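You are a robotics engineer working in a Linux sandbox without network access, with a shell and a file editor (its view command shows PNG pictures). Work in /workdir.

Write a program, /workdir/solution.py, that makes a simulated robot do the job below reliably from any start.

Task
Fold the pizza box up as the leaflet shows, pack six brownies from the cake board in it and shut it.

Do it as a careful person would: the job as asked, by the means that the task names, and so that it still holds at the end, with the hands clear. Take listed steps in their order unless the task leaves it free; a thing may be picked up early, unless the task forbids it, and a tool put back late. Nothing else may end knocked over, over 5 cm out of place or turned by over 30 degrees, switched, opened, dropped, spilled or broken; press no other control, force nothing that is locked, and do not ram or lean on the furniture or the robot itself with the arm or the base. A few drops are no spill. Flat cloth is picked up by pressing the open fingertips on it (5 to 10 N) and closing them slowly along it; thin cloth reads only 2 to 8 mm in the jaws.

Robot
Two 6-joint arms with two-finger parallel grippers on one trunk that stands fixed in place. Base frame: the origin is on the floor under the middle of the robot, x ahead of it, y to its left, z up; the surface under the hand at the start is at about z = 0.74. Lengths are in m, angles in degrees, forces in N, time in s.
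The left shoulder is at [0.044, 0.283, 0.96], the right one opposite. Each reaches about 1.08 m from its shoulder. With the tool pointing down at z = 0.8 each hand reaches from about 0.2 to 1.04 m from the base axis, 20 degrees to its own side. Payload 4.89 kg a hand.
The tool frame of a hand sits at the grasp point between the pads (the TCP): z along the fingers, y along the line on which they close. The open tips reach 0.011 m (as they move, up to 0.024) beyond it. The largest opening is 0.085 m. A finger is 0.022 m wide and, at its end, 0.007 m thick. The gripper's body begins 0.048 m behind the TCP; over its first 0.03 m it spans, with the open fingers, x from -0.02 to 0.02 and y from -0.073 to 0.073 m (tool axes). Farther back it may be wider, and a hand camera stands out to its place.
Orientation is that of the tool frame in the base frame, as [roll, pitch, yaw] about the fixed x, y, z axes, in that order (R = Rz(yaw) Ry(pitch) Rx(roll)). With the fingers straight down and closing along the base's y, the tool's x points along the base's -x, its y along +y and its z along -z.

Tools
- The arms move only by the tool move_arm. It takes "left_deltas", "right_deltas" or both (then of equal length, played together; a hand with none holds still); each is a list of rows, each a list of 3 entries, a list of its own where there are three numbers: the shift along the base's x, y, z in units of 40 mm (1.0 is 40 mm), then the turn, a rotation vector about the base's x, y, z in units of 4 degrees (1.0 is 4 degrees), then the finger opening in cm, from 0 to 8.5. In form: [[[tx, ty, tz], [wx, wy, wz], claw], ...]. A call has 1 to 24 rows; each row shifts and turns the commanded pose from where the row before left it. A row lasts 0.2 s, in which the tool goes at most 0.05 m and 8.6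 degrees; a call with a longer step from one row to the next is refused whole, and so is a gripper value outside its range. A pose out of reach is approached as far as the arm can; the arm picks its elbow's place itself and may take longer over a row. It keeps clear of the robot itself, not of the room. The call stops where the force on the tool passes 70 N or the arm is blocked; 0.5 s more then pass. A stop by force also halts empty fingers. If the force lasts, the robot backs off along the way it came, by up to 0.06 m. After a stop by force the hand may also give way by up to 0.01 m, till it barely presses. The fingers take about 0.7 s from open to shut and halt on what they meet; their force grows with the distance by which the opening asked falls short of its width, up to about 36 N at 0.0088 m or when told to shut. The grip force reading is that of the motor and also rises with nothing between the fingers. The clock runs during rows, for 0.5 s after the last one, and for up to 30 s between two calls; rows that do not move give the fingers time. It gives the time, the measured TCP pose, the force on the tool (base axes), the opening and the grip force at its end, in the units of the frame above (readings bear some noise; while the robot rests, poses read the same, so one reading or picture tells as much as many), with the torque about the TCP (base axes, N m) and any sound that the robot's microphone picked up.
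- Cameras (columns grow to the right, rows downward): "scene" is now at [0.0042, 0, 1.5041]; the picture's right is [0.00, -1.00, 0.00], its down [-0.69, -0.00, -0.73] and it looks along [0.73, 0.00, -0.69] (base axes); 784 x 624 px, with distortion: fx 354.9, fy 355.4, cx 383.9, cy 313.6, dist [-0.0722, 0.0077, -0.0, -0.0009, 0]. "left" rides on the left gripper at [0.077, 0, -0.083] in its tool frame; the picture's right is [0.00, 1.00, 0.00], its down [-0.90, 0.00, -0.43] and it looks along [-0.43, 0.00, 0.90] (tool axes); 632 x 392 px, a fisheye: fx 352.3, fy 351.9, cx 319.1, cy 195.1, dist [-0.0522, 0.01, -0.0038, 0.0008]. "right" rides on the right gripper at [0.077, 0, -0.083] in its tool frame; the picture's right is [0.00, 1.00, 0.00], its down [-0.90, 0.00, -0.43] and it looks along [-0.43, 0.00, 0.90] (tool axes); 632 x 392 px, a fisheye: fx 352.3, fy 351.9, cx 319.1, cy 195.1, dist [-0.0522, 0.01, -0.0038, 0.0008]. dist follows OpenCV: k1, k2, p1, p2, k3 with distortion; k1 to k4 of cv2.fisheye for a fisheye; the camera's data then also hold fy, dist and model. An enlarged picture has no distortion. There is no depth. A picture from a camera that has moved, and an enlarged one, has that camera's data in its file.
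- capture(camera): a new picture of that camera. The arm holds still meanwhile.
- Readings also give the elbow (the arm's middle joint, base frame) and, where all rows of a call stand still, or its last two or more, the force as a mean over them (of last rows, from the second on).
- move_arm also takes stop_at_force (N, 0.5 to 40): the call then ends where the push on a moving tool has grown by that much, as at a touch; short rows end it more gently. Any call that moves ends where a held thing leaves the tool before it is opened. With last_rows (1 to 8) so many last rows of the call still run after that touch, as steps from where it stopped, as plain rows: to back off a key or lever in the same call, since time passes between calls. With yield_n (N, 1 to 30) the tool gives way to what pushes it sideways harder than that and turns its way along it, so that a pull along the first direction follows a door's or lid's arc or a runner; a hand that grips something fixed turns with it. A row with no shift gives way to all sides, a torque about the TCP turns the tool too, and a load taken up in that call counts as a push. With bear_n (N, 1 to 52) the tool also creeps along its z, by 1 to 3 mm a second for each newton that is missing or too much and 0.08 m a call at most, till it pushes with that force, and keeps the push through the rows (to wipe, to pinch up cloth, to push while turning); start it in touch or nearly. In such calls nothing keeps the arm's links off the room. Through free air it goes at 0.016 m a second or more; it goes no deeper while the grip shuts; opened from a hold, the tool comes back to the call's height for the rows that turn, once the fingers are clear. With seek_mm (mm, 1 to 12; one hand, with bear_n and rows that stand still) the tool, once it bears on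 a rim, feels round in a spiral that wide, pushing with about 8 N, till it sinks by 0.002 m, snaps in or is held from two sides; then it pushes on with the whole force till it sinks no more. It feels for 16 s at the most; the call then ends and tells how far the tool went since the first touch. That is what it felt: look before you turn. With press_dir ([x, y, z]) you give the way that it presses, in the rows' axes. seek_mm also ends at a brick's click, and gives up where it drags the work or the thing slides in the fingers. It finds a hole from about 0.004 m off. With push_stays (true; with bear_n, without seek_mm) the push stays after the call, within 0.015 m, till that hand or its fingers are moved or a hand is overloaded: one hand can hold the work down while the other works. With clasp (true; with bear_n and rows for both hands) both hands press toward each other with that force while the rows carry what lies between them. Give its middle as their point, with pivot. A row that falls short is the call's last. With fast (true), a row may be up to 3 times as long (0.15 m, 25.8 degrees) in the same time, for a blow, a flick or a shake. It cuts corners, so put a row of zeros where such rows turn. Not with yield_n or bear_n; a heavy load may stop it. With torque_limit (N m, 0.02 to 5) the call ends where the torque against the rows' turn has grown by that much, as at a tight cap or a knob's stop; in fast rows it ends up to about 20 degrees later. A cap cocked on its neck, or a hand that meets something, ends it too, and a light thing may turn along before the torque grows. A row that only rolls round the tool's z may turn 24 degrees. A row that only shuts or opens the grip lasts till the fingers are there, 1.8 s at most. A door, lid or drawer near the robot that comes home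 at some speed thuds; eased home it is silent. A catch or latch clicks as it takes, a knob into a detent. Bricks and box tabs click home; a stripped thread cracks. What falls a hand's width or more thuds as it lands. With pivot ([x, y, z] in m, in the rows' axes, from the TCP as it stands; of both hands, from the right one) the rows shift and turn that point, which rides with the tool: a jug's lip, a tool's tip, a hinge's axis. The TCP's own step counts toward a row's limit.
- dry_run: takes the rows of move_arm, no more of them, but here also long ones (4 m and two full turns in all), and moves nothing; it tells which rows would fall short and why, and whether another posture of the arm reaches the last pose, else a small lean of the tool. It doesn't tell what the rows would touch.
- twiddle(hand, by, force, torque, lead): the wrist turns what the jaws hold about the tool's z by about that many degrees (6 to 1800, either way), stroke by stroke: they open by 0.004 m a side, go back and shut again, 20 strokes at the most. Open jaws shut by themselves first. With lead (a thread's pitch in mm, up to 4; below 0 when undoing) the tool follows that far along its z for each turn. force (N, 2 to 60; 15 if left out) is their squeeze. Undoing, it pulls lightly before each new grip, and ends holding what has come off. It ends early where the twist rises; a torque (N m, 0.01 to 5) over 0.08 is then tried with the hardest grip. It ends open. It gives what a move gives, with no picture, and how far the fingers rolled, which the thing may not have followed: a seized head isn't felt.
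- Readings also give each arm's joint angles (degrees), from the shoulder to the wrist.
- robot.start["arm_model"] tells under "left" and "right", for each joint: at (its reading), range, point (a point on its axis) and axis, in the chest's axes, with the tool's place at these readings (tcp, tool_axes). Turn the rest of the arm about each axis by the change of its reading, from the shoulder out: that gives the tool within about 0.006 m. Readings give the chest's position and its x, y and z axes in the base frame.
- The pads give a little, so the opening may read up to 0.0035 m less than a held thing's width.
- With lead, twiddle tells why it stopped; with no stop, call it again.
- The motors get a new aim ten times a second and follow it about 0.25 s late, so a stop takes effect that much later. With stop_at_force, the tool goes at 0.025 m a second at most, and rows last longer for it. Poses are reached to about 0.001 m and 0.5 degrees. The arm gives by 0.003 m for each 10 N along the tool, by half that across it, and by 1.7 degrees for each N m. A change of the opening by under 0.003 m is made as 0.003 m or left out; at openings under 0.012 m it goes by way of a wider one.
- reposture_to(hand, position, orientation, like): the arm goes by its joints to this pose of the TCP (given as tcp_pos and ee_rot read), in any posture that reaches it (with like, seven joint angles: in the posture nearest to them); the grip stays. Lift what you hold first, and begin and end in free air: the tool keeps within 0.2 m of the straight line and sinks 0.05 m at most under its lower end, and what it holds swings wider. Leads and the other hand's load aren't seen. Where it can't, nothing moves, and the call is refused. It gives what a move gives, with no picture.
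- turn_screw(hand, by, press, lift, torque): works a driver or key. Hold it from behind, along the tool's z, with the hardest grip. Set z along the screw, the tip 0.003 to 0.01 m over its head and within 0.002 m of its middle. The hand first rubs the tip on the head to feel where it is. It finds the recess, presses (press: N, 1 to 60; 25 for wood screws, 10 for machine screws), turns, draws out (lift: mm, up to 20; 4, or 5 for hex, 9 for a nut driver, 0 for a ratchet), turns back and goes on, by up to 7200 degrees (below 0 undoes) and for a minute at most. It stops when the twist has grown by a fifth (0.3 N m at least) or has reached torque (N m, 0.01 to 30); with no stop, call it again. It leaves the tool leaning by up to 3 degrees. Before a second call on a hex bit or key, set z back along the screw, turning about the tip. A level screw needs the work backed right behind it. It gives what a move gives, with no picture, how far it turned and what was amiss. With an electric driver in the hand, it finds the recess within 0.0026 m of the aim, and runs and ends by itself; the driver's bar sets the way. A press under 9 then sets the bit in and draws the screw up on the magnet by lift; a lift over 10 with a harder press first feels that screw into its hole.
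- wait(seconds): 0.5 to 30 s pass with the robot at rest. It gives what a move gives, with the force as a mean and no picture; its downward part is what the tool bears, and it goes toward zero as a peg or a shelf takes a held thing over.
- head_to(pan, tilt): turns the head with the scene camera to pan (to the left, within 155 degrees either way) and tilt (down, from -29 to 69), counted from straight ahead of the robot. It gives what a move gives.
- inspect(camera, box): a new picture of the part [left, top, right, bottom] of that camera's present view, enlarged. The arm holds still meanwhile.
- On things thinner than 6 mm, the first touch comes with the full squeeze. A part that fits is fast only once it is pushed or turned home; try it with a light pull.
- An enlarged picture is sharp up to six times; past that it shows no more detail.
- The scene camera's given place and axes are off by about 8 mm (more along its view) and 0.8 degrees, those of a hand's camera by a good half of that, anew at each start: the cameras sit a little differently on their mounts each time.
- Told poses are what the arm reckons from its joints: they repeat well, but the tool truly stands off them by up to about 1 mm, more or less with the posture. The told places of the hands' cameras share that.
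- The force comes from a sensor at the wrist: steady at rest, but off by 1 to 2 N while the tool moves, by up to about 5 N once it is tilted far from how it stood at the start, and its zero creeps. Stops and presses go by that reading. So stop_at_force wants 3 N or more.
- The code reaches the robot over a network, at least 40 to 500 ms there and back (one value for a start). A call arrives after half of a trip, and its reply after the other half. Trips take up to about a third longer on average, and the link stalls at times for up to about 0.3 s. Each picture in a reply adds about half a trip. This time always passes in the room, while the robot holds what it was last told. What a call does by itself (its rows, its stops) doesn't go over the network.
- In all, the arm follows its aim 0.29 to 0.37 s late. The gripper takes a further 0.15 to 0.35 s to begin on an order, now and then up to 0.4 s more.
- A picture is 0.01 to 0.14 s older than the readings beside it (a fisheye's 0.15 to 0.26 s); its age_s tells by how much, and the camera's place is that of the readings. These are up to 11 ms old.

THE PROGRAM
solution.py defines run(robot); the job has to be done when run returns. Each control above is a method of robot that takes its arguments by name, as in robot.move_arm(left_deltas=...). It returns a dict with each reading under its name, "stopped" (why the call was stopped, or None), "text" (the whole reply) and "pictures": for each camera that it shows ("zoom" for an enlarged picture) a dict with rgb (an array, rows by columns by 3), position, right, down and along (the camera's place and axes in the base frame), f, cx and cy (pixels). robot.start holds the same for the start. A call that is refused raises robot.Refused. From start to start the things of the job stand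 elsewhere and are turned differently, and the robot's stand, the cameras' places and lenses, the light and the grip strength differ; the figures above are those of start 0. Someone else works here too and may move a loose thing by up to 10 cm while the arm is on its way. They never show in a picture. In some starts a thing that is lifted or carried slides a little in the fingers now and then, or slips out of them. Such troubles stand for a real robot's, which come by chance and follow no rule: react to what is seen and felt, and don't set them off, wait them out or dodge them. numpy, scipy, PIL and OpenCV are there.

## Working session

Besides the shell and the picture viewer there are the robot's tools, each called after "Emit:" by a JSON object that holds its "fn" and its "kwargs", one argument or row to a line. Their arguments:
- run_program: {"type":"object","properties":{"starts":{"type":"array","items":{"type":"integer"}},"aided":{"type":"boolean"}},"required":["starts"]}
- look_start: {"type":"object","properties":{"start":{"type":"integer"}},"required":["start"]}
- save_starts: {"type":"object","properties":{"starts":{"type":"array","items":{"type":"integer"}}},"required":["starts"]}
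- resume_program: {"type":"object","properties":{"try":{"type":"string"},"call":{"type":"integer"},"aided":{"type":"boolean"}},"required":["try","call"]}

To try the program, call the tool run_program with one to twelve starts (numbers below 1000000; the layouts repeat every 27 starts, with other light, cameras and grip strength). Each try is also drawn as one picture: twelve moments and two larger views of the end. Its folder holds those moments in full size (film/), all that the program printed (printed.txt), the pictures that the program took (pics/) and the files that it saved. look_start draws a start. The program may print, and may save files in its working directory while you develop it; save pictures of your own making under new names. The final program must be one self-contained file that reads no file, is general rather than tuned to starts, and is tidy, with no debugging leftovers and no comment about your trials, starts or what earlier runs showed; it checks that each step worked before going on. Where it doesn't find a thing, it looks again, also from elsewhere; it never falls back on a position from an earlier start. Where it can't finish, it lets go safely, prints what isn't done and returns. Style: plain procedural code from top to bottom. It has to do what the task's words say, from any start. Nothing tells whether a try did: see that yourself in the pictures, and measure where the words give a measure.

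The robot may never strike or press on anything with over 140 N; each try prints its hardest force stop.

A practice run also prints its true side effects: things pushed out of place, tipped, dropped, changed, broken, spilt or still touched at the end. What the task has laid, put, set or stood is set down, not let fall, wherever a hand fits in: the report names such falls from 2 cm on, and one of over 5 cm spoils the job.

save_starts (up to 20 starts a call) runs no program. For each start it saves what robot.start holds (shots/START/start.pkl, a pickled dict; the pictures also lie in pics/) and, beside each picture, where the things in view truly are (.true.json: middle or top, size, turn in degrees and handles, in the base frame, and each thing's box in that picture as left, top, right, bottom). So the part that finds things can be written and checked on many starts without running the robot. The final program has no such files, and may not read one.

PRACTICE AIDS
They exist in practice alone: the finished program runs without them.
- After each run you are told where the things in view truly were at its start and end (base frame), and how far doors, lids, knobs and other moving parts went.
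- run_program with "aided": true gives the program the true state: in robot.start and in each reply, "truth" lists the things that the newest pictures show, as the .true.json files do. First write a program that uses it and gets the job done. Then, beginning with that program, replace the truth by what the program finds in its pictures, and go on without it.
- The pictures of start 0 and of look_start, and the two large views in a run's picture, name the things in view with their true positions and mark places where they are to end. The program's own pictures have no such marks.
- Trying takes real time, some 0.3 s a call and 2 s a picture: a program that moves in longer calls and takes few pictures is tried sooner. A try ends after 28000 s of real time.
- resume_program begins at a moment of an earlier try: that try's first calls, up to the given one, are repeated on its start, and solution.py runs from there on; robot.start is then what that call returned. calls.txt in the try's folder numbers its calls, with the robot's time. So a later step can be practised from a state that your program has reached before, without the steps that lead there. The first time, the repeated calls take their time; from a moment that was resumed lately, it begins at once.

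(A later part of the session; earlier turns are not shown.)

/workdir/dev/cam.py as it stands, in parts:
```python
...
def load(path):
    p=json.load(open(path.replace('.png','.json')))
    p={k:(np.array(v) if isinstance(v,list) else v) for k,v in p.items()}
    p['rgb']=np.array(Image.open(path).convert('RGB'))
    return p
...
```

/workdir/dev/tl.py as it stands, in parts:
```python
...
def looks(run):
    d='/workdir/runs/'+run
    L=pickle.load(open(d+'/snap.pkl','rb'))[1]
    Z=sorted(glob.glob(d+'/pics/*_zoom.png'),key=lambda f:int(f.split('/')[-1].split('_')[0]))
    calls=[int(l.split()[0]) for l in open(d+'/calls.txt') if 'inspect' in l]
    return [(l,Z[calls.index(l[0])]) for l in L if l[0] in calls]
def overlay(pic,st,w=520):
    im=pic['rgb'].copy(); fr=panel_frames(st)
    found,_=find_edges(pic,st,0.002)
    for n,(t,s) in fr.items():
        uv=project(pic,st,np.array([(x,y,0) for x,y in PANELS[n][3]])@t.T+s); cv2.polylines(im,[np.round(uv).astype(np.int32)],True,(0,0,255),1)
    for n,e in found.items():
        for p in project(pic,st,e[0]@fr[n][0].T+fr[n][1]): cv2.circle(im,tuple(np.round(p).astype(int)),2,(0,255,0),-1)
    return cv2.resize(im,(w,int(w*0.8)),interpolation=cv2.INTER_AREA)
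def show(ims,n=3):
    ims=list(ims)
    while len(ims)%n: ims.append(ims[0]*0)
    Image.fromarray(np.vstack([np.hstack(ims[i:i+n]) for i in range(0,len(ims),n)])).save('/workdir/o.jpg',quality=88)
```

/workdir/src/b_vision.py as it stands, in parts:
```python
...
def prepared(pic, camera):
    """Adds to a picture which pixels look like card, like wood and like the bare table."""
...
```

```bash
cd /workdir && cp -r src keep/src_052 && W=170 ./g 052 '^FAIL|^END|NOMATCH|Error|left the'; W=150 ./g 052_start11 '^STEP'; grep -h HOLD runs/052*/log.txt | cut -c1-100 | head -12
```

```text
== runs/052_start11
 LOOK 27 place_blank:722/slide_blank NOMATCH box(30.7 -6.0 7.0) q0 | true 
 m 291 pack_brownie:1161/pick_up r[215.6 -159.4 34.7] F[0.9 -0.6 -1.1] w42.5 STOP 1 (right hand): the held thing left the tool; the comma iw=94 wt=85 box(5.7 0.0 -0.2)
 m 328 pack_brownie:1163/carry r[229.2 -236. 44.4] F[0.7 -0.2 -1.8] w42.0 STOP 1 (right hand): the held thing left the tool; the comma iw=94 wt=85 box(5.7 -0.1 -0.2)
 m 355 pack_brownie:1161/pick_up r[135.9 -176.9 34.2] F[1. -0.7 -0.5] w42.0 STOP 1 (right hand): the held thing left the tool; the comma iw=94 wt=85 box(5.7 -0.1 -0.2)
END bw=90 fw=90 iw=94 lbe=90 lfe=90 llw=88 ls=89 l=92 lf=88 rbe=90 rfe=90 rlw=88 rs=89 wt=85 [([28, 52, 12], 0), ([-36, 51, 12], 0), ([30, 5, 12], 0), ([-37, 3, 12], 0), 
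== runs/052_start2
 LOOK 27 place_blank:722/slide_blank NOMATCH box(33.9 10.9 11.7) q0 | true 
 m 347 pack_brownie:1161/pick_up r[104. -154.9 34.9] F[0.4 -0.7 0.5] w42.0 STOP 1 (right hand): the held thing left the tool; the comma iw=94 wt=86 box(-0.8 1.0 -0.2)
 m 433 pack_brownie:1161/pick_up r[24.4 -229.3 32.7] F[0.8 0.2 1.1] w42.0 STOP 1 (right hand): the held thing left the tool; the comma iw=94 wt=86 box(-0.8 1.0 -0.2)
END bw=90 fw=90 iw=94 lbe=90 lfe=90 llw=88 ls=89 l=92 lf=88 rbe=90 rfe=90 rlw=88 rs=89 wt=86 [([32, 55, 12], 0), ([-34, 53, 12], 0), ([32, 5, 12], 0), ([-34, 5, 12], 0), 
== runs/052_start5
 m 435 pack_brownie:1161/pick_up r[-59.5 -227.5 32.4] F[0.6 0.3 1.1] w42.1 STOP 1 (right hand): the held thing left the tool; the comma iw=95 wt=84 box(0.1 -0.3 -0.0)
END bw=90 fw=90 iw=95 lbe=90 lfe=90 llw=88 ls=89 l=93 lf=88 rbe=90 rfe=90 rlw=88 rs=89 wt=84 [([32, 53, 12], 0), ([-34, 53, 12], 0), ([32, 5, 12], 0), ([-35, 4, 12], 0), 
== runs/052_start11
STEP 0 find_blank () call 16 t22 (0.864 0.185 23.3) box(0.5 -0.7 0.7) 
STEP 1 find_board () call 18 t22 (0.864 0.185 23.3) box(0.5 -0.7 0.7) 
STEP 2 place_blank () call 37 t54 (0.720 0.178 3.5) box(0.6 -0.8 0.5) 
STEP 3 fold_side (-1,) call 65 t105 (0.725 0.178 2.6) box(-1.5 -1.8 -0.6) lbe=-35 lfe=-35 ls=83
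STEP 4 fold_side (1,) call 93 t156 (0.730 0.177 3.4) box(-6.0 -0.2 -1.4) lfe=-35 ls=83 rbe=-26 rfe=-26 rs=81
STEP 5 fold_ear (-1, 1) call 110 t190 (0.724 0.177 2.3) box(-0.2 -0.2 0.7) lbe=82 lfe=-35 ls=82 rfe=-26
STEP 6 fold_ear (1, 1) call 119 t214 (0.723 0.178 2.6) box(0.6 -0.8 0.4) lfe=-35 rbe=82 rfe=-26 rs=81
STEP 7 fold_ear (-1, -1) call 128 t237 (0.724 0.178 2.5) box(1.1 -0.7 0.5) lbe=82 lfe=82 ls=82 rfe=-26 rs=81
STEP 8 fold_ear (1, -1) call 137 t260 (0.724 0.178 2.4) box(0.8 -1.0 0.6) lfe=82 ls=82 rbe=82 rfe=82 rs=81
STEP 9 lift_front () call 170 t318 (0.728 0.179 5.0) box(-2.7 -0.5 0.0) fw=41 lbe=82 lfe=82 ls=80 rfe=82 rs=79
STEP 10 bend_inner_wall () call 185 t347 (0.725 0.178 4.6) box(1.0 -0.2 0.4) iw=46 lbe=82 lfe=82 ls=80 rbe=81 rs=79
STEP 11 roll_front () call 214 t401 (0.726 0.178 4.5) box(3.4 -3.4 -1.5) rbe=81
STEP 12 tuck_back_ear (-1,) call 227 t426 (0.714 0.179 7.7) box(0.3 -0.4 0.3) 
STEP 13 tuck_back_ear (1,) call 232 t436 (0.713 0.180 7.9) box(0.5 -0.6 0.1) 
STEP 14 raise_lid () call 241 t454 (0.714 0.179 8.0) box(-0.1 0.1 -0.0) iw=92
STEP 15 fold_wing (-1,) call 250 t477 (0.714 0.177 7.7) box(1.9 -3.5 0.3 tilt17) iw=92
STEP 16 fold_wing (1,) call 258 t496 (0.713 0.177 7.9) box(2.3 -3.7 0.1 tilt17) iw=92
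STEP 17 fold_flap () call 267 t517 (0.713 0.177 8.1) box(1.8 -0.8 -0.1) iw=93
STEP 18 bring_tray () call 281 t546 (0.713 0.039 0.0) box(0.7 -0.5 0.0) iw=94 wt=85
STEP 19 pack_brownie ((0.033, 0.054, 0.045),) call 313 t592 (0.708 0.038 0.2) box(5.6 0.1 -0.2) llw=54 l=4 lf=65 wt=85
STEP 20 pack_brownie ((-0.033, 0.054, 0.045),) call 345 t636 (0.708 0.038 0.2) box(5.6 -0.0 -0.2) llw=54 l=4 lf=65 wt=85
STEP 21 pack_brownie ((0.033, 0.006, -0.006),) call 377 t680 (0.708 0.038 0.2) box(5.6 -0.2 -0.2) llw=54 l=4 lf=65 wt=85
STEP 22 pack_brownie ((-0.033, 0.006, -0.006),) call 404 t718 (0.709 0.038 -0.1) box(4.4 0.1 0.1) llw=54 l=4 lf=65 wt=85
STEP 23 pack_brownie ((0.033, -0.043, -0.047),) call 431 t754 (0.709 0.038 -0.1) box(4.3 0.2 0.1) llw=54 l=4 lf=65 wt=85
STEP 24 pack_brownie ((-0.033, -0.043, -0.047),) call 458 t790 (0.709 0.038 -0.2) box(4.2 0.2 0.2) llw=54 l=4 lf=65 wt=85
STEP 25 tuck_wings () call 473 t825 (0.709 0.033 0.4) box(2.4 1.2 0.6) l=64 lf=65 wt=85
STEP 26 shut_lid () call 486 t852 (0.709 0.036 -0.4) box(1.9 -0.8 0.4) 
  HOLD pack_brownie:1161/pick_up [0.8, 0.9, 1.1, 1.0] 0.0425
  HOLD pack_brownie:1161/pick_up [1.0, 0.6, 0.2, 0.6] 0.042
  HOLD pack_brownie:1161/pick_up [0.6, 10.3, 1.4, 1.2] 0.0361
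  HOLD pack_brownie:1163/carry [0.7, 1.3, 1.0, 1.7] 0.042
  HOLD pack_brownie:1161/pick_up [1.0, 1.6, 0.7, 1.1] 0.042
  HOLD pack_brownie:1161/pick_up [1.7, 0.5, 1.1, 1.6] 0.042
  HOLD pack_brownie:1161/pick_up [0.8, 1.4, 1.4, 0.7] 0.0425
  HOLD pack_brownie:1161/pick_up [1.1, 1.0, 1.1, 1.2] 0.0416
  HOLD pack_brownie:1161/pick_up [1.3, 0.8, 1.0, 0.9] 0.0425
  HOLD pack_brownie:1161/pick_up [3.2, 2.6, 3.0, 2.6] 0.0409
  HOLD pack_brownie:1161/pick_up [1.7, 1.5, 1.2, 1.4] 0.042
  HOLD pack_brownie:1161/pick_up [1.0, 0.9, 1.6, 0.9] 0.042
```

View /workdir/runs/052_start11/film.png

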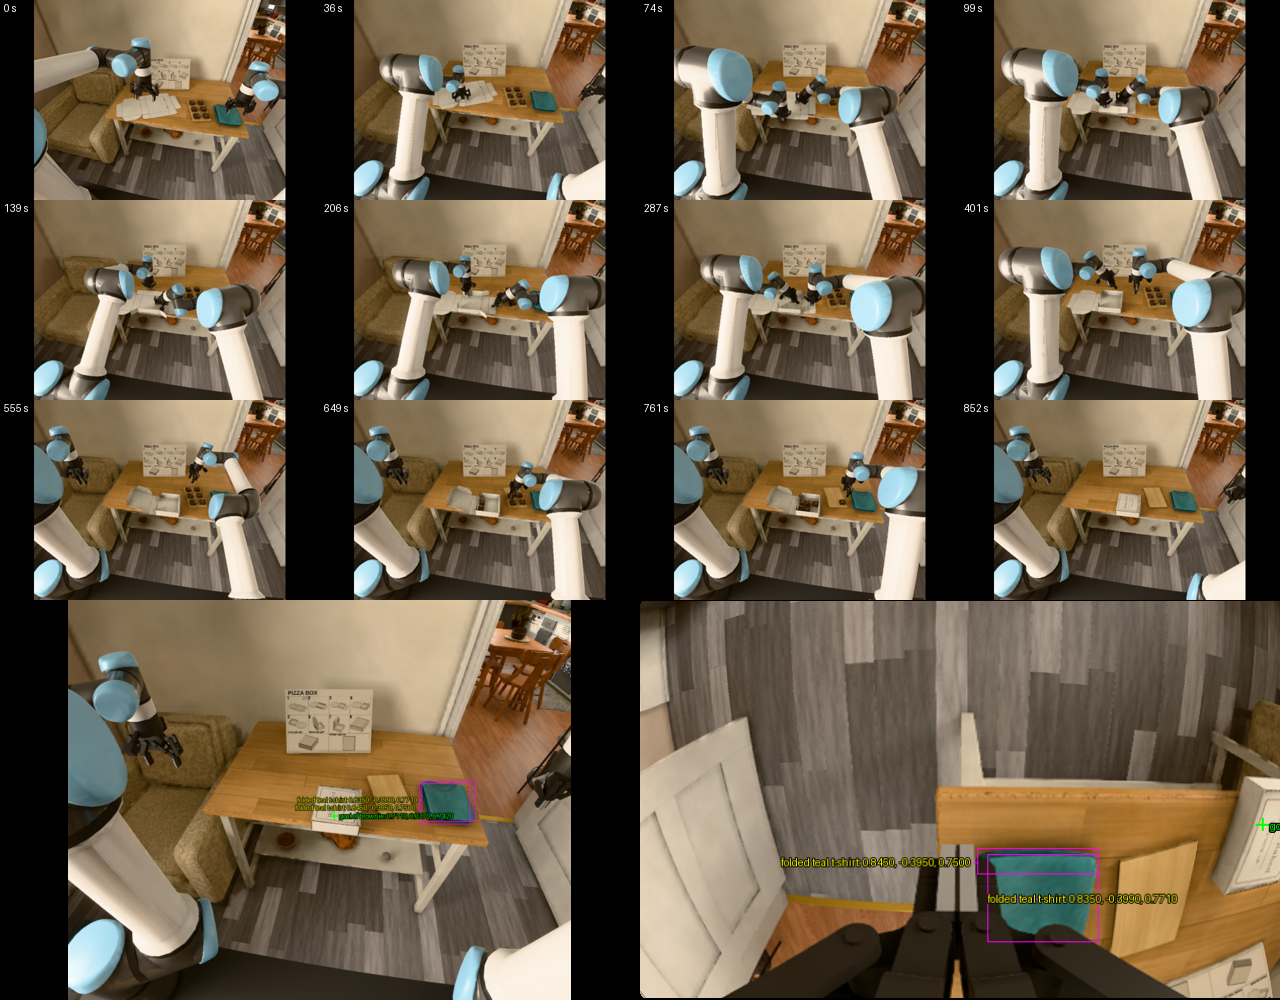

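```bash
cd /workdir && sed -n '/ m 290 /,/ m 312 /p' runs/052_start11/log.txt | sed -E 's/ +/ /g' | cut -c1-130; grep -E '^(29[0-9]|30[0-2]) ' runs/052_start11/calls.txt | cut -c1-120; grep -h -B1 -A4 "left the" runs/052*/log.txt | sed -E 's/ +/ /g; s/r\[.*\] w/w/; s/iw=.*//' | cut -c1-90
```

```text
 m 290 pack_brownie:1161/pick_up r[ 215.5 -159.3 35.2] F[ 0.9 -0.9 -0.9] w48.8 iw=94 wt=85 box(5.7 0.0 -0.2)
 m 291 pack_brownie:1161/pick_up r[ 215.6 -159.4 34.7] F[ 0.9 -0.6 -1.1] w42.5 STOP 1 (right hand): the held thing left the tool; 
 HOLD pack_brownie:1161/pick_up [0.8, 0.9, 1.1, 1.0] 0.0425
 m 296 pack_brownie:1161/pick_up r[ 215.5 -159.4 34.7] F[ 0.5 -0.9 -0.9] w42.0 iw=94 wt=85 box(5.7 0.0 -0.2)
 HOLD pack_brownie:1161/pick_up [1.0, 0.6, 0.2, 0.6] 0.042
 m 301 pack_brownie:1163/carry r[ 214.6 -159.7 89.9] F[ 1.1 -1.1 -1.5] w42.0 iw=94 wt=85 box(5.7 0.0 -0.2)
 m 302 pack_brownie:1164/carry r[32.1 39.8 89.8] F[ 0.9 -0.8 -1.9] w42.0 bw=13 iw=94 wt=85 box(5.7 0.0 -0.2)
 LOOK 303 pack_brownie:1165/look ok box(5.7 -0.1 -0.2) q321 back=17 lid=-0 q313 back=16 lid=1 | true bw=13 iw=94 wt=85
 m 304 pack_brownie:1167/carry r[32.4 39.9 90. ] F[ 1. -0.4 -1.8] w42.0 bw=13 iw=94 wt=85 box(5.7 -0.1 -0.2)
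 m 305 pack_brownie:1168/carry r[32.7 40.1 32.3] F[ 0.9 -0.8 -1.7] w42.0 bw=13 iw=94 wt=85 box(5.7 -0.1 -0.2)
 m 306 pack_brownie:1176/carry r[32.4 49.1 30.4] F[ 0.5 -0.8 -1.9] w42.0 bw=13 iw=94 wt=85 box(5.7 -0.1 -0.2)
 m 307 pack_brownie:1177/set_down r[32.5 49.1 28.3] F[ 0.3 -0.8 -1.1] w42.0 bw=13 iw=94 wt=85 box(5.7 -0.1 -0.2)
 m 308 pack_brownie:1177/set_down r[32.4 49. 28.3] F[ 0.5 -0.6 -1.1] w49.9 bw=13 iw=94 wt=85 box(5.7 -0.1 -0.2)
 m 309 pack_brownie:1178/survey r[ 32.4 49.2 139.8] F[ 0.7 0.1 -1.4] w49.9 bw=13 iw=94 wt=85 box(5.7 -0.1 -0.2)
 m 310 pack_brownie:1178/survey r[ -50.4 -479.1 219.5] F[0.5 0.2 0.2] w64.0 llw=54 l=4 lf=65 wt=85 box(5.7 -0.1 -0.2)
 LOOK 311 pack_brownie:1178/survey ok box(5.6 0.1 -0.2) q326 back=17 lid=0 q314 back=16 lid=1 | true llw=54 l=4 lf=65 wt=85
 BR 312 pack_brownie:1178/survey 0.14 [([31, 53, 2], 3)]
 BR 313 pack_brownie:1178/survey 0.19 [([228, -232, 10], 13), ([57, -187, 10], 17), ([135, -171, 10], 11), ([151, -247, 10], 11), 
STEP 19 pack_brownie ((0.033, 0.054, 0.045),) call 313 t592 (0.708 0.038 0.2) box(5.6 0.1 -0.2) llw=54 l=4 lf=65 wt=85
 m 314 pack_brownie:1155/survey r[ -50.6 -478.4 219.4] F[0.4 0.4 0. ] w64.0 llw=54 l=4 lf=65 wt=85 box(5.6 0.1 -0.2)
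 LOOK 315 pack_brownie:1155/survey ok box(5.7 -0.1 -0.2) q322 back=17 lid=-0 q310 back=16 lid=1 | true llw=54 l=4 lf=65 wt=85
 BR 316 pack_brownie:1155/survey 0.14 [([31, 53, 2], 3)]
 BR 317 pack_brownie:1155/survey 0.19 [([228, -232, 10], 13), ([57, -187, 10], 17), ([135, -171, 10], 11), ([151, -248, 10], 11), 
 m 318 pack_brownie:1161/pick_up r[ 227.9 -235.7 133.6] F[ 0.8 -0.4 -2. ] w64.0 iw=94 wt=85 box(5.7 -0.1 -0.2)
 BR 319 pack_brownie:1161/pick_up 0.15 [([229, -232, 10], 13), ([135, -171, 10], 11), ([151, -248, 10], 11), ([78, -264, 10], 9)]
 m 320 pack_brownie:1161/pick_up r[ 228.7 -235.7 65. ] F[ 0.7 -0.5 -1. ] w64.0 iw=94 wt=85 box(5.7 -0.1 -0.2)
 m 321 pack_brownie:1161/pick_up r[ 229.3 -235.9 34.5] F[ 0.4 -0.6 -0.9] w64.0 iw=94 wt=85 box(5.7 -0.1 -0.2)
 m 322 pack_brownie:1161/pick_up r[ 229.3 -235.9 34.4] F[ 0.5 -0.8 -1. ] w49.3 iw=94 wt=85 box(5.7 -0.1 -0.2)
 m 323 pack_brownie:1161/pick_up r[ 229.2 -236.1 35.2] F[ 0.6 -0.7 0.9] w36.1 iw=94 wt=85 box(5.7 -0.1 -0.2)
 HOLD pack_brownie:1161/pick_up [0.6, 10.3, 1.4, 1.2] 0.0361
 m 328 pack_brownie:1163/carry r[ 229.2 -236. 44.4] F[ 0.7 -0.2 -1.8] w42.0 STOP 1 (right hand): the held thing left the tool; the
 HOLD pack_brownie:1163/carry [0.7, 1.3, 1.0, 1.7] 0.042
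 m 333 pack_brownie:1163/carry r[ 229.9 -235.8 89.9] F[ 0.9 -0.4 -2.3] w42.0 iw=94 wt=85 box(5.7 -0.1 -0.2)
 m 334 pack_brownie:1164/carry r[-33.2 40. 89.7] F[ 1. -1.3 -1.6] w42.0 bw=13 iw=94 wt=85 box(5.7 -0.1 -0.2)
 LOOK 335 pack_brownie:1165/look ok box(5.8 0.1 -0.2) q304 back=17 lid=0 q297 back=16 lid=1 | true bw=13 iw=94 wt=85
 m 336 pack_brownie:1167/carry r[-32.9 39.8 89.6] F[ 1. -1.1 -1.7] w42.0 bw=13 iw=94 wt=85 box(5.8 0.1 -0.2)
 m 337 pack_brownie:1168/carry r[-32.7 40.1 32.8] F[ 0.8 -1. -1.2] w42.0 bw=13 iw=94 wt=85 box(5.8 0.1 -0.2)
 m 338 pack_brownie:1176/carry r[-33. 48.7 29.7] F[ 0.7 -0.7 -1.7] w42.0 bw=13 iw=94 wt=85 box(5.8 0.1 -0.2)
 m 339 pack_brownie:1177/set_down r[-33. 48.8 27.6] F[ 0.9 -0.6 -1.4] w42.0 bw=13 iw=94 wt=85 box(5.8 0.1 -0.2)
 m 340 pack_brownie:1177/set_down r[-33. 48.8 27.6] F[ 0.8 -0.6 -1.3] w49.9 bw=13 iw=94 wt=85 box(5.8 0.1 -0.2)
 m 341 pack_brownie:1178/survey r[-33.2 48.6 139.1] F[ 0.8 -0.3 -2.3] w49.9 bw=13 iw=94 wt=85 box(5.8 0.1 -0.2)
 m 342 pack_brownie:1178/survey r[ -51. -479.6 219.4] F[-0. -0.1 -0.3] w64.0 llw=54 l=4 lf=65 wt=85 box(5.8 0.1 -0.2)
 LOOK 343 pack_brownie:1178/survey ok box(5.6 -0.0 -0.2) q324 back=17 lid=-0 q313 back=16 lid=1 | true llw=54 l=4 lf=65 wt=85
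 BR 344 pack_brownie:1178/survey 0.14 [([31, 53, 2], 3), ([-34, 52, 2], 3)]
 BR 345 pack_brownie:1178/survey 0.19 [([57, -187, 10], 17), ([135, -171, 10], 11), ([151, -247, 10], 11), ([73, -263, 10], 11)]
STEP 20 pack_brownie ((-0.033, 0.054, 0.045),) call 345 t636 (0.708 0.038 0.2) box(5.6 -0.0 -0.2) llw=54 l=4 lf=65 wt=85
 m 346 pack_brownie:1155/survey r[ -50.5 -479.2 219.2] F[ 0.4 -0. -0.2] w64.0 llw=54 l=4 lf=65 wt=85 box(5.6 -0.0 -0.2)
 LOOK 347 pack_brownie:1155/survey ok box(5.7 -0.1 -0.2) q324 back=17 lid=0 q312 back=16 lid=1 | true llw=54 l=4 lf=65 wt=85
 BR 348 pack_brownie:1155/survey 0.14 [([31, 53, 2], 3), ([-34, 52, 2], 3)]
 BR 349 pack_brownie:1155/survey 0.19 [([57, -187, 10], 17), ([135, -171, 10], 11), ([151, -248, 10], 11), ([73, -263, 10], 11)]
 m 350 pack_brownie:1161/pick_up r[ 135.7 -176.3 134.5] F[ 1. -0.6 -1.2] w64.0 iw=94 wt=85 box(5.7 -0.1 -0.2)
 BR 351 pack_brownie:1161/pick_up 0.15 [([57, -187, 10], 17), ([135, -171, 10], 11), ([151, -248, 10], 11), ([73, -263, 10], 11)]
 m 352 pack_brownie:1161/pick_up r[ 135.2 -176.7 64.6] F[ 0.9 -1. -0.9] w64.0 iw=94 wt=85 box(5.7 -0.1 -0.2)
 m 353 pack_brownie:1161/pick_up r[ 135.9 -176.8 33.9] F[ 1. -0.6 -0.8] w64.0 iw=94 wt=85 box(5.7 -0.1 -0.2)
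 m 354 pack_brownie:1161/pick_up r[ 135.9 -176.8 34. ] F[ 0.4 -0.6 -0.5] w48.8 iw=94 wt=85 box(5.7 -0.1 -0.2)
 m 355 pack_brownie:1161/pick_up r[ 135.9 -176.9 34.2] F[ 1. -0.7 -0.5] w42.0 STOP 1 (right hand): the held thing left the tool; t
 HOLD pack_brownie:1161/pick_up [1.0, 1.6, 0.7, 1.1] 0.042
 m 360 pack_brownie:1161/pick_up r[ 135.9 -176.9 34.3] F[ 0.7 -0.6 -0.9] w42.0 iw=94 wt=85 box(5.7 -0.1 -0.2)
 HOLD pack_brownie:1161/pick_up [1.7, 0.5, 1.1, 1.6] 0.042
 m 365 pack_brownie:1163/carry r[ 136. -176.5 90.2] F[ 1. -0.1 -2.3] w42.0 iw=94 wt=85 box(5.7 -0.1 -0.2)
 m 366 pack_brownie:1164/carry r[ 33. -10.3 89.6] F[ 0.9 -0.8 -1.8] w42.0 iw=94 wt=85 box(5.7 -0.1 -0.2)
 LOOK 367 pack_brownie:1165/look ok box(5.6 -0.1 -0.2) q318 back=17 lid=0 q314 back=16 lid=1 | true iw=94 wt=85
 m 368 pack_brownie:1167/carry r[ 33. -10.7 89.5] F[ 0.9 -1. -1.9] w42.0 iw=94 wt=85 box(5.6 -0.1 -0.2)
 m 369 pack_brownie:1168/carry r[ 32.6 -10.6 33. ] F[ 1.3 -0.9 -1.7] w42.0 iw=94 wt=85 box(5.6 -0.1 -0.2)
 m 370 pack_brownie:1176/carry r[33.1 1.1 30.1] F[ 0.6 -1.2 -1.6] w42.0 bw=13 iw=94 wt=85 box(5.6 -0.1 -0.2)
 m 371 pack_brownie:1177/set_down r[33.1 1.1 28. ] F[ 0.9 -1.1 -1.7] w42.0 bw=13 iw=94 wt=85 box(5.6 -0.1 -0.2)
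 m 372 pack_brownie:1177/set_down r[33. 1.1 28. ] F[ 0.6 -0.6 -1.4] w49.5 bw=13 iw=94 wt=85 box(5.6 -0.1 -0.2)
 m 373 pack_brownie:1178/survey r[ 32.2 1.1 140.2] F[ 0.5 -0.5 -1. ] w49.5 iw=94 wt=85 box(5.6 -0.1 -0.2)
 m 374 pack_brownie:1178/survey r[ -50.9 -478.3 220.4] F[ 0.5 0.2 -0.8] w63.6 llw=54 l=4 lf=65 wt=85 box(5.6 -0.1 -0.2)
 LOOK 375 pack_brownie:1178/survey ok box(5.6 -0.2 -0.2) q322 back=17 lid=-1 q310 back=16 lid=1 | true llw=54 l=4 lf=65 wt=85
 BR 376 pack_brownie:1178/survey 0.14 [([31, 53, 2], 3), ([-34, 52, 2], 3), ([32, 7, 2], -1)]
 BR 377 pack_brownie:1178/survey 0.19 [([57, -187, 10], 17), ([151, -248, 10], 11), ([73, -263, 10], 11)]
STEP 21 pack_brownie ((0.033, 0.006, -0.006),) call 377 t680 (0.708 0.038 0.2) box(5.6 -0.2 -0.2) llw=54 l=4 lf=65 wt=85
 m 378 pack_brownie:1155/survey r[ -50.6 -478.8 220.5] F[ 0.6 -0. -0.4] w63.6 llw=54 l=4 lf=65 wt=85 box(5.6 -0.2 -0.2)
 LOOK 379 pack_brownie:1155/survey ok box(5.6 -0.1 -0.2) q322 back=17 lid=-0 q311 back=16 lid=1 | true llw=54 l=4 lf=65 wt=85
 BR 380 pack_brownie:1155/survey 0.14 [([31, 53, 2], 3), ([-34, 52, 2], 3), ([32, 7, 2], -1)]
 BR 381 pack_brownie:1155/survey 0.19 [([57, -187, 10], 17), ([151, -248, 10], 11), ([73, -263, 10], 11)]
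 m 382 pack_brownie:1161/pick_up r[ 151. -251.5 135.1] F[ 0.9 -0.6 -1.3] w63.6 iw=94 wt=85 box(5.6 -0.1 -0.2)
 BR 383 pack_brownie:1161/pick_up 0.15 [([58, -188, 10], 15), ([151, -248, 10], 11), ([73, -263, 10], 11)]
 m 384 pack_brownie:1161/pick_up r[ 151. -251.8 65.7] F[ 0.7 -0.7 -0.8] w63.6 iw=94 wt=85 box(5.6 -0.1 -0.2)
 m 385 pack_brownie:1161/pick_up r[ 151.1 -251.8 34.8] F[ 0.4 -1.1 -1.1] w63.6 iw=94 wt=85 box(5.6 -0.1 -0.2)
 m 386 pack_brownie:1161/pick_up r[ 151.1 -251.8 34.7] F[ 0.6 -0.9 -0.9] w48.8 iw=94 wt=85 box(5.6 -0.1 -0.2)
 m 387 pack_brownie:1161/pick_up r[ 151.1 -251.8 34.9] F[ 0.6 -0.9 -0.3] w42.5 iw=94 wt=85 box(5.6 -0.1 -0.2)
 HOLD pack_brownie:1161/pick_up [0.8, 1.4, 1.4, 0.7] 0.0425
 m 392 pack_brownie:1163/carry r[ 150.8 -251.9 89.8] F[ 0.8 -0.5 -1.9] w42.5 iw=94 wt=85 box(5.6 -0.1 -0.2)
 m 393 pack_brownie:1164/carry r[-34.2 -10.5 89.7] F[ 1.2 -0.6 -1.8] w42.5 iw=94 wt=85 box(5.6 -0.1 -0.2)
 LOOK 394 pack_brownie:1165/look ok box(5.8 -0.1 -0.2) q324 back=17 lid=-0 q317 back=16 lid=1 | true iw=94 wt=85
 m 395 pack_brownie:1167/carry r[-33.9 -10.7 89.6] F[ 0.7 -0.8 -1.7] w42.5 iw=94 wt=85 box(5.8 -0.1 -0.2)
 m 396 pack_brownie:1168/carry r[-34.7 -10.5 33.2] F[ 0.6 -0.5 -1.5] w42.5 bw=13 iw=94 wt=85 box(5.8 -0.1 -0.2)
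 m 397 pack_brownie:1176/carry r[-34. 1.6 29.6] F[ 0.5 -1. -1.7] w42.5 bw=13 iw=94 wt=85 box(5.8 -0.1 -0.2)
 m 398 pack_brownie:1177/set_down r[-34.2 2.1 27.7] F[ 0.1 -1.2 -1. ] w42.5 bw=13 iw=94 wt=85 box(5.8 -0.1 -0.2)
 m 399 pack_brownie:1177/set_down r[-34.2 2. 27.7] F[ 0.7 -0.3 -1.2] w49.9 bw=13 iw=94 wt=85 box(4.8 -0.1 -0.2)
 m 400 pack_brownie:1178/survey r[-34.2 1.6 139.8] F[ 0.8 -0.5 -2. ] w49.9 iw=94 wt=85 box(4.8 -0.1 -0.2)
 m 401 pack_brownie:1178/survey r[ -51.9 -478.7 220.3] F[ 1.1 -0.2 -0.4] w64.0 llw=54 l=4 lf=65 wt=85 box(4.8 -0.1 -0.2)
 LOOK 402 pack_brownie:1178/survey ok box(4.4 0.1 0.1) q297 back=16 lid=0 q312 back=15 lid=2 | true llw=54 l=4 lf=65 wt=85
 BR 403 pack_brownie:1178/survey 0.14 [([31, 53, 2], 3), ([-35, 52, 2], 3), ([31, 7, 2], -1), ([-36, 6, 2], -3)]
 BR 404 pack_brownie:1178/survey 0.19 [([58, -187, 10], 17), ([74, -263, 10], 11)]
STEP 22 pack_brownie ((-0.033, 0.006, -0.006),) call 404 t718 (0.709 0.038 -0.1) box(4.4 0.1 0.1) llw=54 l=4 lf=65 wt=85
 m 405 pack_brownie:1155/survey r[ -50. -478.3 220.3] F[0.7 0.4 0.3] w64.0 llw=54 l=4 lf=65 wt=85 box(4.4 0.1 0.1)
 LOOK 406 pack_brownie:1155/survey ok box(4.4 0.2 0.1) q315 back=16 lid=1 q308 back=15 lid=2 | true llw=54 l=4 lf=65 wt=85
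 BR 407 pack_brownie:1155/survey 0.14 [([31, 53, 2], 3), ([-34, 52, 2], 3), ([31, 7, 2], -1), ([-36, 6, 2], -3)]
 BR 408 pack_brownie:1155/survey 0.19 [([58, -187, 10], 17), ([74, -263, 10], 11)]
 m 409 pack_brownie:1161/pick_up r[ 56.2 -186.2 133.7] F[ 0.9 -0.3 -0.2] w64.0 iw=94 wt=85 box(4.4 0.2 0.1)
 BR 410 pack_brownie:1161/pick_up 0.15 [([58, -187, 10], 17), ([74, -263, 10], 11)]
 m 411 pack_brownie:1161/pick_up r[ 56.4 -185.9 63.5] F[0.7 0.3 0.1] w64.0 iw=94 wt=85 box(4.4 0.2 0.1)
 m 412 pack_brownie:1161/pick_up r[ 56.5 -185.9 33.4] F[0.6 0.1 0.5] w64.0 iw=94 wt=85 box(4.4 0.2 0.1)
 m 413 pack_brownie:1161/pick_up r[ 56.5 -185.9 33.4] F[ 0.6 -0.2 0.3] w49.3 iw=94 wt=85 box(4.4 0.2 0.1)
 m 414 pack_brownie:1161/pick_up r[ 56.5 -185.9 33.6] F[0.4 0. 1.3] w41.6 iw=94 wt=85 box(4.4 0.2 0.1)
 HOLD pack_brownie:1161/pick_up [1.1, 1.0, 1.1, 1.2] 0.0416
 m 419 pack_brownie:1163/carry r[ 56.1 -185.9 87.4] F[ 0.3 0.4 -0.5] w41.6 iw=94 wt=85 box(4.4 0.2 0.1)
 m 420 pack_brownie:1164/carry r[ 31. -46.8 87.3] F[ 0.2 0. -1.1] w41.6 iw=94 wt=85 box(4.4 0.2 0.1)
 LOOK 421 pack_brownie:1165/look ok box(4.2 0.2 0.1) q301 back=16 lid=0 q309 back=15 lid=2 | true iw=94 wt=85
 m 422 pack_brownie:1167/carry r[ 31.1 -47. 87.6] F[ 0.4 -0.5 -0.8] w41.6 iw=94 wt=85 box(4.2 0.2 0.1)
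 m 423 pack_brownie:1168/carry r[ 31.4 -47. 31.1] F[ 0.9 0.3 -0.7] w41.6 iw=94 wt=85 box(4.2 0.2 0.1)
 m 424 pack_brownie:1176/carry r[ 31.8 -42.8 28.2] F[ 1.1 0. -0.2] w41.6 iw=94 wt=85 box(4.2 0.2 0.1)
 m 425 pack_brownie:1177/set_down r[ 31.7 -42.8 26. ] F[ 0.1 -0.1 0.5] w41.6 iw=94 wt=85 box(4.2 0.2 0.1)
 m 426 pack_brownie:1177/set_down r[ 31.7 -42.7 26.1] F[ 1. -0.3 0.1] w49.5 iw=94 wt=85 box(4.2 0.2 0.1)
 m 427 pack_brownie:1178/survey r[ 31. -42.8 139.9] F[ 0.5 -0.2 -0.7] w49.5 iw=94 wt=85 box(4.2 0.2 0.1)
 m 428 pack_brownie:1178/survey r[ -49.3 -479.2 219.7] F[ 1. 0. -0.1] w64.9 llw=54 l=4 lf=65 wt=85 box(4.2 0.2 0.1)
 LOOK 429 pack_brownie:1178/survey ok box(4.3 0.2 0.1) q289 back=16 lid=1 q298 back=16 lid=1 | true llw=54 l=4 lf=65 wt=85
 BR 430 pack_brownie:1178/survey 0.14 [([30, 53, 2], 3), ([-35, 52, 2], 3), ([31, -46, 2], -1), ([31, 6, 2], -1), ([-36, 6, 2], -3
 BR 431 pack_brownie:1178/survey 0.19 [([74, -264, 10], 9), ([30, -46, 2], 1)]
STEP 23 pack_brownie ((0.033, -0.043, -0.047),) call 431 t754 (0.709 0.038 -0.1) box(4.3 0.2 0.1) llw=54 l=4 lf=65 wt=85
 m 432 pack_brownie:1155/survey r[ -49.2 -478.4 219.8] F[ 0.4 -0.1 -0.4] w64.9 llw=54 l=4 lf=65 wt=85 box(4.3 0.2 0.1)
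 LOOK 433 pack_brownie:1155/survey ok box(4.3 0.2 0.1) q286 back=16 lid=0 q301 back=15 lid=2 | true llw=54 l=4 lf=65 wt=85
 BR 434 pack_brownie:1155/survey 0.14 [([31, 6, 2], -1), ([30, 53, 2], 3), ([-35, 52, 2], 3), ([31, -46, 2], -1), ([-36, 6, 2], -3
 BR 435 pack_brownie:1155/survey 0.19 [([74, -264, 10], 9), ([30, -46, 2], 1)]
 m 436 pack_brownie:1161/pick_up r[ 72. -263.2 132.7] F[ 0.4 -0.5 -0.4] w64.9 iw=94 wt=85 box(4.3 0.2 0.1)
 BR 437 pack_brownie:1161/pick_up 0.15 [([74, -264, 10], 9)]
 m 438 pack_brownie:1161/pick_up r[ 71.2 -263.4 63.3] F[ 0.7 -0.1 0.3] w64.9 iw=94 wt=85 box(4.3 0.2 0.1)
 m 439 pack_brownie:1161/pick_up r[ 71.7 -263.4 32.7] F[ 0.7 -0.2 0.5] w64.9 iw=94 wt=85 box(4.3 0.2 0.1)
 m 440 pack_brownie:1161/pick_up r[ 71.7 -263.4 32.8] F[ 0.7 -0.3 0.2] w48.8 iw=94 wt=85 box(4.3 0.2 0.1)
 m 441 pack_brownie:1161/pick_up r[ 71.7 -263.4 33. ] F[ 0.5 -0.1 1. ] w42.5 iw=94 wt=85 box(4.3 0.2 0.1)
 HOLD pack_brownie:1161/pick_up [1.3, 0.8, 1.0, 0.9] 0.0425
 m 446 pack_brownie:1163/carry r[ 71.6 -263.5 87.2] F[ 0.9 -0.4 -1.3] w42.0 iw=94 wt=85 box(4.3 0.2 0.1)
 m 447 pack_brownie:1164/carry r[-34.8 -46.3 86.5] F[ 0.8 -0.4 -0.2] w42.0 iw=94 wt=85 box(4.3 0.2 0.1)
 LOOK 448 pack_brownie:1165/look ok box(4.3 0.1 0.1) q292 back=16 lid=0 q307 back=15 lid=2 | true iw=94 wt=85
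 m 449 pack_brownie:1167/carry r[-34.8 -46.6 86.6] F[ 0.7 -0.7 -0.6] w42.0 iw=94 wt=85 box(4.3 0.1 0.1)
 m 450 pack_brownie:1168/carry r[-34.5 -46.6 30.3] F[ 0.4 -0.2 -0.2] w42.0 iw=94 wt=85 box(4.3 0.1 0.1)
 m 451 pack_brownie:1176/carry r[-35.1 -42.4 27.2] F[ 1.1 -0.6 -0.5] w42.5 iw=94 wt=85 box(4.3 0.1 0.1)
 m 452 pack_brownie:1177/set_down r[-35.2 -42.4 25.2] F[0.7 0.1 1.2] w42.5 iw=94 wt=85 box(4.3 0.1 0.1)
 m 453 pack_brownie:1177/set_down r[-35.1 -42.4 25.2] F[1.3 0.1 0.1] w49.9 iw=94 wt=85 box(4.3 0.1 0.1)
 m 454 pack_brownie:1178/survey r[-34.7 -42.3 138.3] F[ 0.7 0. -0.4] w49.9 iw=94 wt=85 box(4.3 0.1 0.1)
 m 455 pack_brownie:1178/survey r[ -49.9 -478.3 219.4] F[ 0.7 0.1 -0.3] w64.0 llw=54 l=4 lf=65 wt=85 box(4.3 0.1 0.1)
 LOOK 456 pack_brownie:1178/survey ok box(4.2 0.2 0.2) q292 back=16 lid=1 q283 back=16 lid=1 | true llw=54 l=4 lf=65 wt=85
 BR 457 pack_brownie:1178/survey 0.14 [([30, 53, 2], 3), ([-35, 52, 2], 3), ([30, -46, 2], -1), ([30, 6, 2], -1), ([-36, -42, 2], 
 BR 458 pack_brownie:1178/survey 0.19 [([30, -46, 2], 1), ([-36, -43, 2], 3)]
STEP 24 pack_brownie ((-0.033, -0.043, -0.047),) call 458 t790 (0.709 0.038 -0.2) box(4.2 0.2 0.2) llw=54 l=4 lf=65 wt=85
 m 459 tuck_wings:1204/step_aside r[ -49.2 -477.8 219.1] F[ 0.8 -0.2 -0.6] w64.0 llw=54 l=4 lf=65 wt=85 box(4.2 0.2 0.2)
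 LOOK 460 tuck_wings:1205/look ok box(4.3 0.3 0.1) q309 back=16 lid=1 q315 back=15 lid=2 | true llw=54 l=4 lf=65 wt=85
 m 461 tuck_wings:1212/hover l[ -0. 387.1 58.3] F[ 1. -1.5 1.7] w84.7 r[-181.9 62. 227.9] F[ 1.9 -0.8 -2. ] w0.0 bw=13 llw=54 l=4 
 LOOK 462 tuck_wings:1212/hover ok box(5.1 0.3 0.1) q200 back=16 lid=2 q195 back=15 lid=2 | true bw=13 llw=54 l=4 lf=65 rlw=55
 m 463 tuck_wings:1212/hover l[ -0.5 387.2 58.5] F[ 0.7 -1.5 1.8] w84.7 r[-181.1 62.2 227.9] F[ 1.8 -0.9 -2.1] w0.0 bw=13 llw=54 l
 m 464 tuck_wings:1214 l[ -0.4 287.2 28.5] F[ 0.4 -1.7 1.9] w84.7 bw=13 llw=54 l=4 lf=65 rlw=55 box(5.1 0.3 0.1)
 m 465 tuck_wings:1215 l[ -0.2 102.4 201. ] F[ 0.4 -0.8 1.5] w84.7 bw=80 llw=54 l=14 lf=65 rlw=55 box(5.1 0.3 0.1)
 m 466 tuck_wings:1216 l[ 79.7 103.9 169.4] F[ 0.1 -1.3 1.9] w84.7 bw=80 llw=54 l=13 lf=65 rlw=55 box(5.1 0.3 0.1)
 m 467 tuck_wings:1222 l[ 86. 87.7 169. ] F[-0.1 -1.5 1.4] w84.7 r[-144.3 62.2 177.9] F[ 1.8 -0.6 -1.7] w0.0 bw=80 llw=54 l=13 lf=
 m 468 tuck_wings:1223 l[ 52.4 88.4 168.9] F[ 3.4 -2.1 1.2] w85.1 r[-111.4 62.8 177.7] F[-2.5 -0.4 -1.8] w0.0 bw=79 llw=95 l=13 lf
 m 469 tuck_wings:1225 l[ 52.8 -16.2 96.4] F[ 2.8 -1.4 2. ] w85.1 r[-109.8 -27.4 96. ] F[-1.1 -0.4 -1.3] w0.0 l=64 lf=65 rlw=103 w
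 m 470 tuck_wings:1226 l[ 79. -16.6 96.8] F[-0.2 -1.8 1. ] w84.7 r[-136.4 -27.7 95.6] F[ 2.1 -0.8 -2.1] w0.0 l=64 lf=65 wt=85 box(
 m 471 tuck_wings:1227 l[ 79.3 7.7 139.3] F[ 0.4 -1.8 0.7] w84.7 r[-161.2 -129.2 179.4] F[ 1.3 0.2 -1.9] w0.0 l=64 lf=65 wt=85 box
 m 472 tuck_wings:1230/step_aside r[ -49. -478.9 219.8] F[ 0.4 -0.2 -0.6] w64.5 l=64 lf=65 wt=85 box(3.1 -3.7 1.1)
 LOOK 473 tuck_wings:1231/look ok box(2.4 1.2 0.6) q256 back=88 lid=65 q268 back=88 lid=66 | true l=64 lf=65 wt=85
STEP 25 tuck_wings () call 473 t825 (0.709 0.033 0.4) box(2.4 1.2 0.6) l=64 lf=65 wt=85
 m 474 shut_lid:1248/hover l[ -0.3 28.3 158.2] F[ 0.6 -0.6 0.7] w84.7 r[ -2. -212.9 174.4] F[ 0.5 -0.9 -1. ] w0.0 l=64 lf=65 wt=85
 LOOK 475 shut_lid:1248/hover ok box(2.5 -0.7 0.5) q219 lid=63 q218 lid=63 | true l=64 lf=65 wt=85
 m 476 shut_lid:1248/hover l[ -0.3 28.4 158.2] F[ 0.6 -0.7 0.7] w84.7 r[ -0.5 -210.5 174.4] F[ 0.9 -0.6 -1.2] w0.0 l=64 lf=65 wt=8
 m 477 shut_lid:1249 l[-0.8 -5.1 97.8] F[-0.5 0.7 2.4] w85.1 iw=94 l=71 lf=65 wt=85 box(2.4 -1.7 -0.5)
 m 478 shut_lid:1250 r[ -0.7 -110.3 115.2] F[ 1.3 -1.1 -1.3] w0.0 iw=94 l=71 lf=65 wt=85 box(2.4 -1.7 -0.5)
 m 479 shut_lid:1251 r[ -0.2 -84.7 98.1] F[ 1.4 -3.1 -0.1] w0.0 iw=94 l=72 lf=110 wt=85 box(2.5 0.3 -0.5)
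 m 480 shut_lid:1253 l[-0.4 -9.1 81.9] F[-0.6 1.2 6.5] w85.6 r[ 0.1 -92.1 85.9] F[ 0.7 -3.5 -1.6] w0.0 iw=94 l=82 lf=97 wt=85 box(
 m 481 shut_lid:1255 r[ -50.5 -241.2 187.3] F[ 0.2 -0.4 -1.7] w0.0 iw=94 l=84 lf=95 wt=85 box(2.5 0.3 -0.5)
 m 482 shut_lid:1256 l[ -1.1 -10.9 70.5] F[ 1.9 -1. 3.4] w85.1 iw=94 wt=85 box(2.5 0.3 -0.5)
 m 483 shut_lid:1257 l[ -0.7 -11.1 65.5] F[-1.9 -0.2 12.1] w85.6 iw=94 wt=85 box(2.5 0.3 -0.5)
 m 484 shut_lid:1259/park l[ -1.2 -10.7 195.9] F[ 0.5 -0.9 0.8] w84.7 OFF4 r[ -49.7 -240.7 200.6] F[ 0.6 -0.6 -2.1] w0.0 iw=94 wt=
 m 485 shut_lid:1259/park l[-153.9 517.4 309.9] F[ 0.2 -0.2 0. ] w84.7 r[-164.1 -532.6 310.3] F[0.6 0.2 0.2] w0.0 box(2.5 0.3 -0.5
 LOOK 486 shut_lid:1263/look ok box(1.9 -0.8 0.4) q226 lid=88 q226 lid=88 | true 
STEP 26 shut_lid () call 486 t852 (0.709 0.036 -0.4) box(1.9 -0.8 0.4) 
END bw=90 fw=90 iw=94 lbe=90 lfe=90 llw=88 ls=89 l=92 lf=88 rbe=90 rfe=90 rlw=88 rs=89 wt=85 [([28, 52, 12], 0), ([-36, 51, 12], 0
290 560.4 s move_arm
291 562.5 s move_arm
292 563.5 s wait
293 564.6 s wait
294 565.7 s wait
295 566.7 s wait
296 567.6 s move_arm
297 568.7 s wait
298 569.8 s wait
299 570.8 s wait
300 571.9 s wait
301 573.4 s move_arm
302 576.4 s move_arm
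 m 290 pack_brownie:1161/pick_up w48.8 
 m 291 pack_brownie:1161/pick_up w42.5 STOP 1 (right hand): the held thing left the tool; 
 HOLD pack_brownie:1161/pick_up [0.8, 0.9, 1.1, 1.0] 0.0425
 m 296 pack_brownie:1161/pick_up w42.0 
 HOLD pack_brownie:1161/pick_up [1.0, 0.6, 0.2, 0.6] 0.042
 m 301 pack_brownie:1163/carry w42.0 
--
 HOLD pack_brownie:1161/pick_up [0.6, 10.3, 1.4, 1.2] 0.0361
 m 328 pack_brownie:1163/carry w42.0 STOP 1 (right hand): the held thing left the tool; th
 HOLD pack_brownie:1163/carry [0.7, 1.3, 1.0, 1.7] 0.042
 m 333 pack_brownie:1163/carry w42.0 
 m 334 pack_brownie:1164/carry w42.0 bw=13 
 LOOK 335 pack_brownie:1165/look ok box(5.8 0.1 -0.2) q304 back=17 lid=0 q297 back=16 lid=
--
 m 354 pack_brownie:1161/pick_up w48.8 
 m 355 pack_brownie:1161/pick_up w42.0 STOP 1 (right hand): the held thing left the tool; 
 HOLD pack_brownie:1161/pick_up [1.0, 1.6, 0.7, 1.1] 0.042
 m 360 pack_brownie:1161/pick_up w42.0 
 HOLD pack_brownie:1161/pick_up [1.7, 0.5, 1.1, 1.6] 0.042
 m 365 pack_brownie:1163/carry w42.0 
--
 m 346 pack_brownie:1161/pick_up w48.8 
 m 347 pack_brownie:1161/pick_up w42.0 STOP 1 (right hand): the held thing left the tool; 
 HOLD pack_brownie:1161/pick_up [1.0, 0.9, 1.6, 0.9] 0.042
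 m 352 pack_brownie:1161/pick_up w42.0 
 HOLD pack_brownie:1161/pick_up [0.9, 0.5, 0.8, 0.9] 0.042
 m 357 pack_brownie:1163/carry w42.0 
--
 m 432 pack_brownie:1161/pick_up w48.8 
 m 433 pack_brownie:1161/pick_up w42.0 STOP 1 (right hand): the held thing left the tool; 
 HOLD pack_brownie:1161/pick_up [1.0, 1.5, 1.8, 1.2] 0.042
 m 438 pack_brownie:1161/pick_up w42.0 
 HOLD pack_brownie:1161/pick_up [1.5, 0.8, 1.4, 1.1] 0.042
 m 443 pack_brownie:1163/carry w42.0 
--
 m 434 pack_brownie:1161/pick_up w48.9 
 m 435 pack_brownie:1161/pick_up w42.1 STOP 1 (right hand): the held thing left the tool; 
 HOLD pack_brownie:1161/pick_up [1.2, 1.1, 1.1, 1.5] 0.0421
 m 440 pack_brownie:1161/pick_up w42.1 
 HOLD pack_brownie:1161/pick_up [1.4, 1.8, 1.3, 1.7] 0.0421
 m 445 pack_brownie:1163/carry w42.1 
```

```bash
cd /workdir && stat -c '%y %n' runs/052*/{solution.py,calls.txt,film.png} runs/049*/calls.txt solution.py | cut -c12-19,36-; for s in 2 5 11; do grep -E "fold_side|lift_front|roll_front" runs/052_start$s/log.txt | grep -E "/arc|LOOK.*lift_front|roll_front:[0-9]+ |STEP" | sed -E 's/ +/ /g; s/\[ /[/g; s/ \]/]/g; s/(lbe|lfe|rbe|rfe)=-?[0-9]+ ?//g; s/ w[0-9.]+//; s/^ m [0-9]+ //' | cut -c1-105 | grep -vE "roll_front:(87|88|89)" | head -60 > /tmp/o$s; done; cat /tmp/o5
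```

```text
04:25:16 runs/052_start11/solution.py
04:25:16 runs/052_start2/solution.py
04:25:16 runs/052_start5/solution.py
00:00:00 runs/052_start11/calls.txt
00:00:00 runs/052_start2/calls.txt
00:00:00 runs/052_start5/calls.txt
00:00:00 runs/052_start11/film.png
00:00:00 runs/052_start2/film.png
00:00:00 runs/052_start5/film.png
00:00:00 runs/049_start1/calls.txt
00:00:00 runs/049_start10/calls.txt
00:00:00 runs/049_start11/calls.txt
00:00:00 runs/049_start15/calls.txt
00:00:00 runs/049_start2/calls.txt
00:00:00 runs/049_start3/calls.txt
00:00:00 runs/049_start5/calls.txt
00:00:00 runs/049_start8/calls.txt
04:23:43 solution.py
fold_side:760/arc l[-132.8 34.7 44.1] F[-0.3 -0.3 -0.4] box(4.0 -0.8 -1.0)
fold_side:760/arc l[-154. 35.5 43.6] F[-14.7 3. 1.5] ls=22 box(1.3 -0.8 -0.9)
fold_side:767/arc l[-134.6 35.6 61.4] F[-3.6 0.2 0.3] ls=61 box(-0.8 -0.8 -0.5)
STEP 3 fold_side (-1,) call 81 t127 (0.714 0.264 3.5) box(-2.9 -1.7 -0.5) ls=84
fold_side:760/arc l[146.6 34.9 45.2] F[0.2 -0.3 -0.2] ls=84 box(0.4 0.1 0.1)
fold_side:760/arc l[152.8 35.9 47.6] F[13.7 0.9 3.2] ls=84 rs=28 box(-0.8 -0.2 -0.1)
fold_side:767/arc l[133.5 34.8 62.5] F[4.7 -1.3 1.5] ls=84 rs=61 box(0.6 -0.5 -0.1)
STEP 4 fold_side (1,) call 117 t191 (0.710 0.263 3.1) box(-0.4 -1.4 -0.1) ls=84 rs=83
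 LOOK 162 lift_front:816/hover ok box(-0.2 -0.7 -0.2) q305 | true ls=82 rs=84
 LOOK 167 lift_front:818/pin ok box(0.9 -0.6 -0.1) q208 | true ls=82 rs=84
lift_front:828/arc r[-94.8 -183.1 42.5] F[-9.4 -1.4 -2.] fw=10 ls=82 rs=84 wt=2 box(3.0 0.3 1.9)
lift_front:828/arc r[-93.1 -162. 85.9] F[-12.6 -2.4 -0.7] fw=38 iw=3 ls=82 rs=84 wt=4 box(3.0 0.3 1.9)
lift_front:828/arc r[-95.3 -88.8 121.2] F[-12.1 -2.1 -1.6] iw=3 ls=80 rs=81 wt=4 box(3.0 0.3 1.9)
 LOOK 179 lift_front:831/look ok box(-0.2 -0.7 -0.0) q0 front=-2 q203 front=42 | true fw=40 ls=80 rs=81
STEP 9 lift_front () call 181 t333 (0.716 0.265 4.0) box(-2.2 -0.5 -0.0) fw=40 ls=80 rs=81
roll_front:905 r[-17.9 -95.8 76.9] F[-1.8 -4.4 26.8] iw=108 wt=72 box(0.9 -0.2 0.4)
roll_front:905 r[-17.5 -89.4 78.7] F[-4.8 -8.5 38.1] iw=95 wt=85 box(0.9 -0.2 0.4)
roll_front:905 r[-17.5 -89.4 78.3] F[-7.4 -9.1 49.6] box(0.9 -0.2 0.4)
roll_front:910 r[-20.5 -179.7 160.4] F[0.1 0.7 0.2] box(0.9 -0.2 0.4)
STEP 11 roll_front () call 225 t415 (0.715 0.265 3.6) box(0.9 -0.2 0.4) 
```

```bash
cd /workdir && cat > /tmp/t.py <<'E'
exec(open('/workdir/dev/tl.py').read())
ims=[]
for run,calls in (('052_start11',(311,)),('052_start2',(None,))):
    L=looks(run)
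    l,f=[x for x in L if x[0][0]==calls[0]][0] if calls[0] else [x for x in L if x[0][0]>400][0]
    p=prepared(load(f),'scene'); ims.append(overlay(p,l[4][0],900)[200:620]); print(l[4][0]['x'],l[5]['pizza box']['centre'])
show(ims,1)
E
python3 /tmp/t.py
```

```text
0.7083580637325008 [0.714, 0.038, 0.741]
0.6997325760824763 [0.699, 0.092, 0.741]
```

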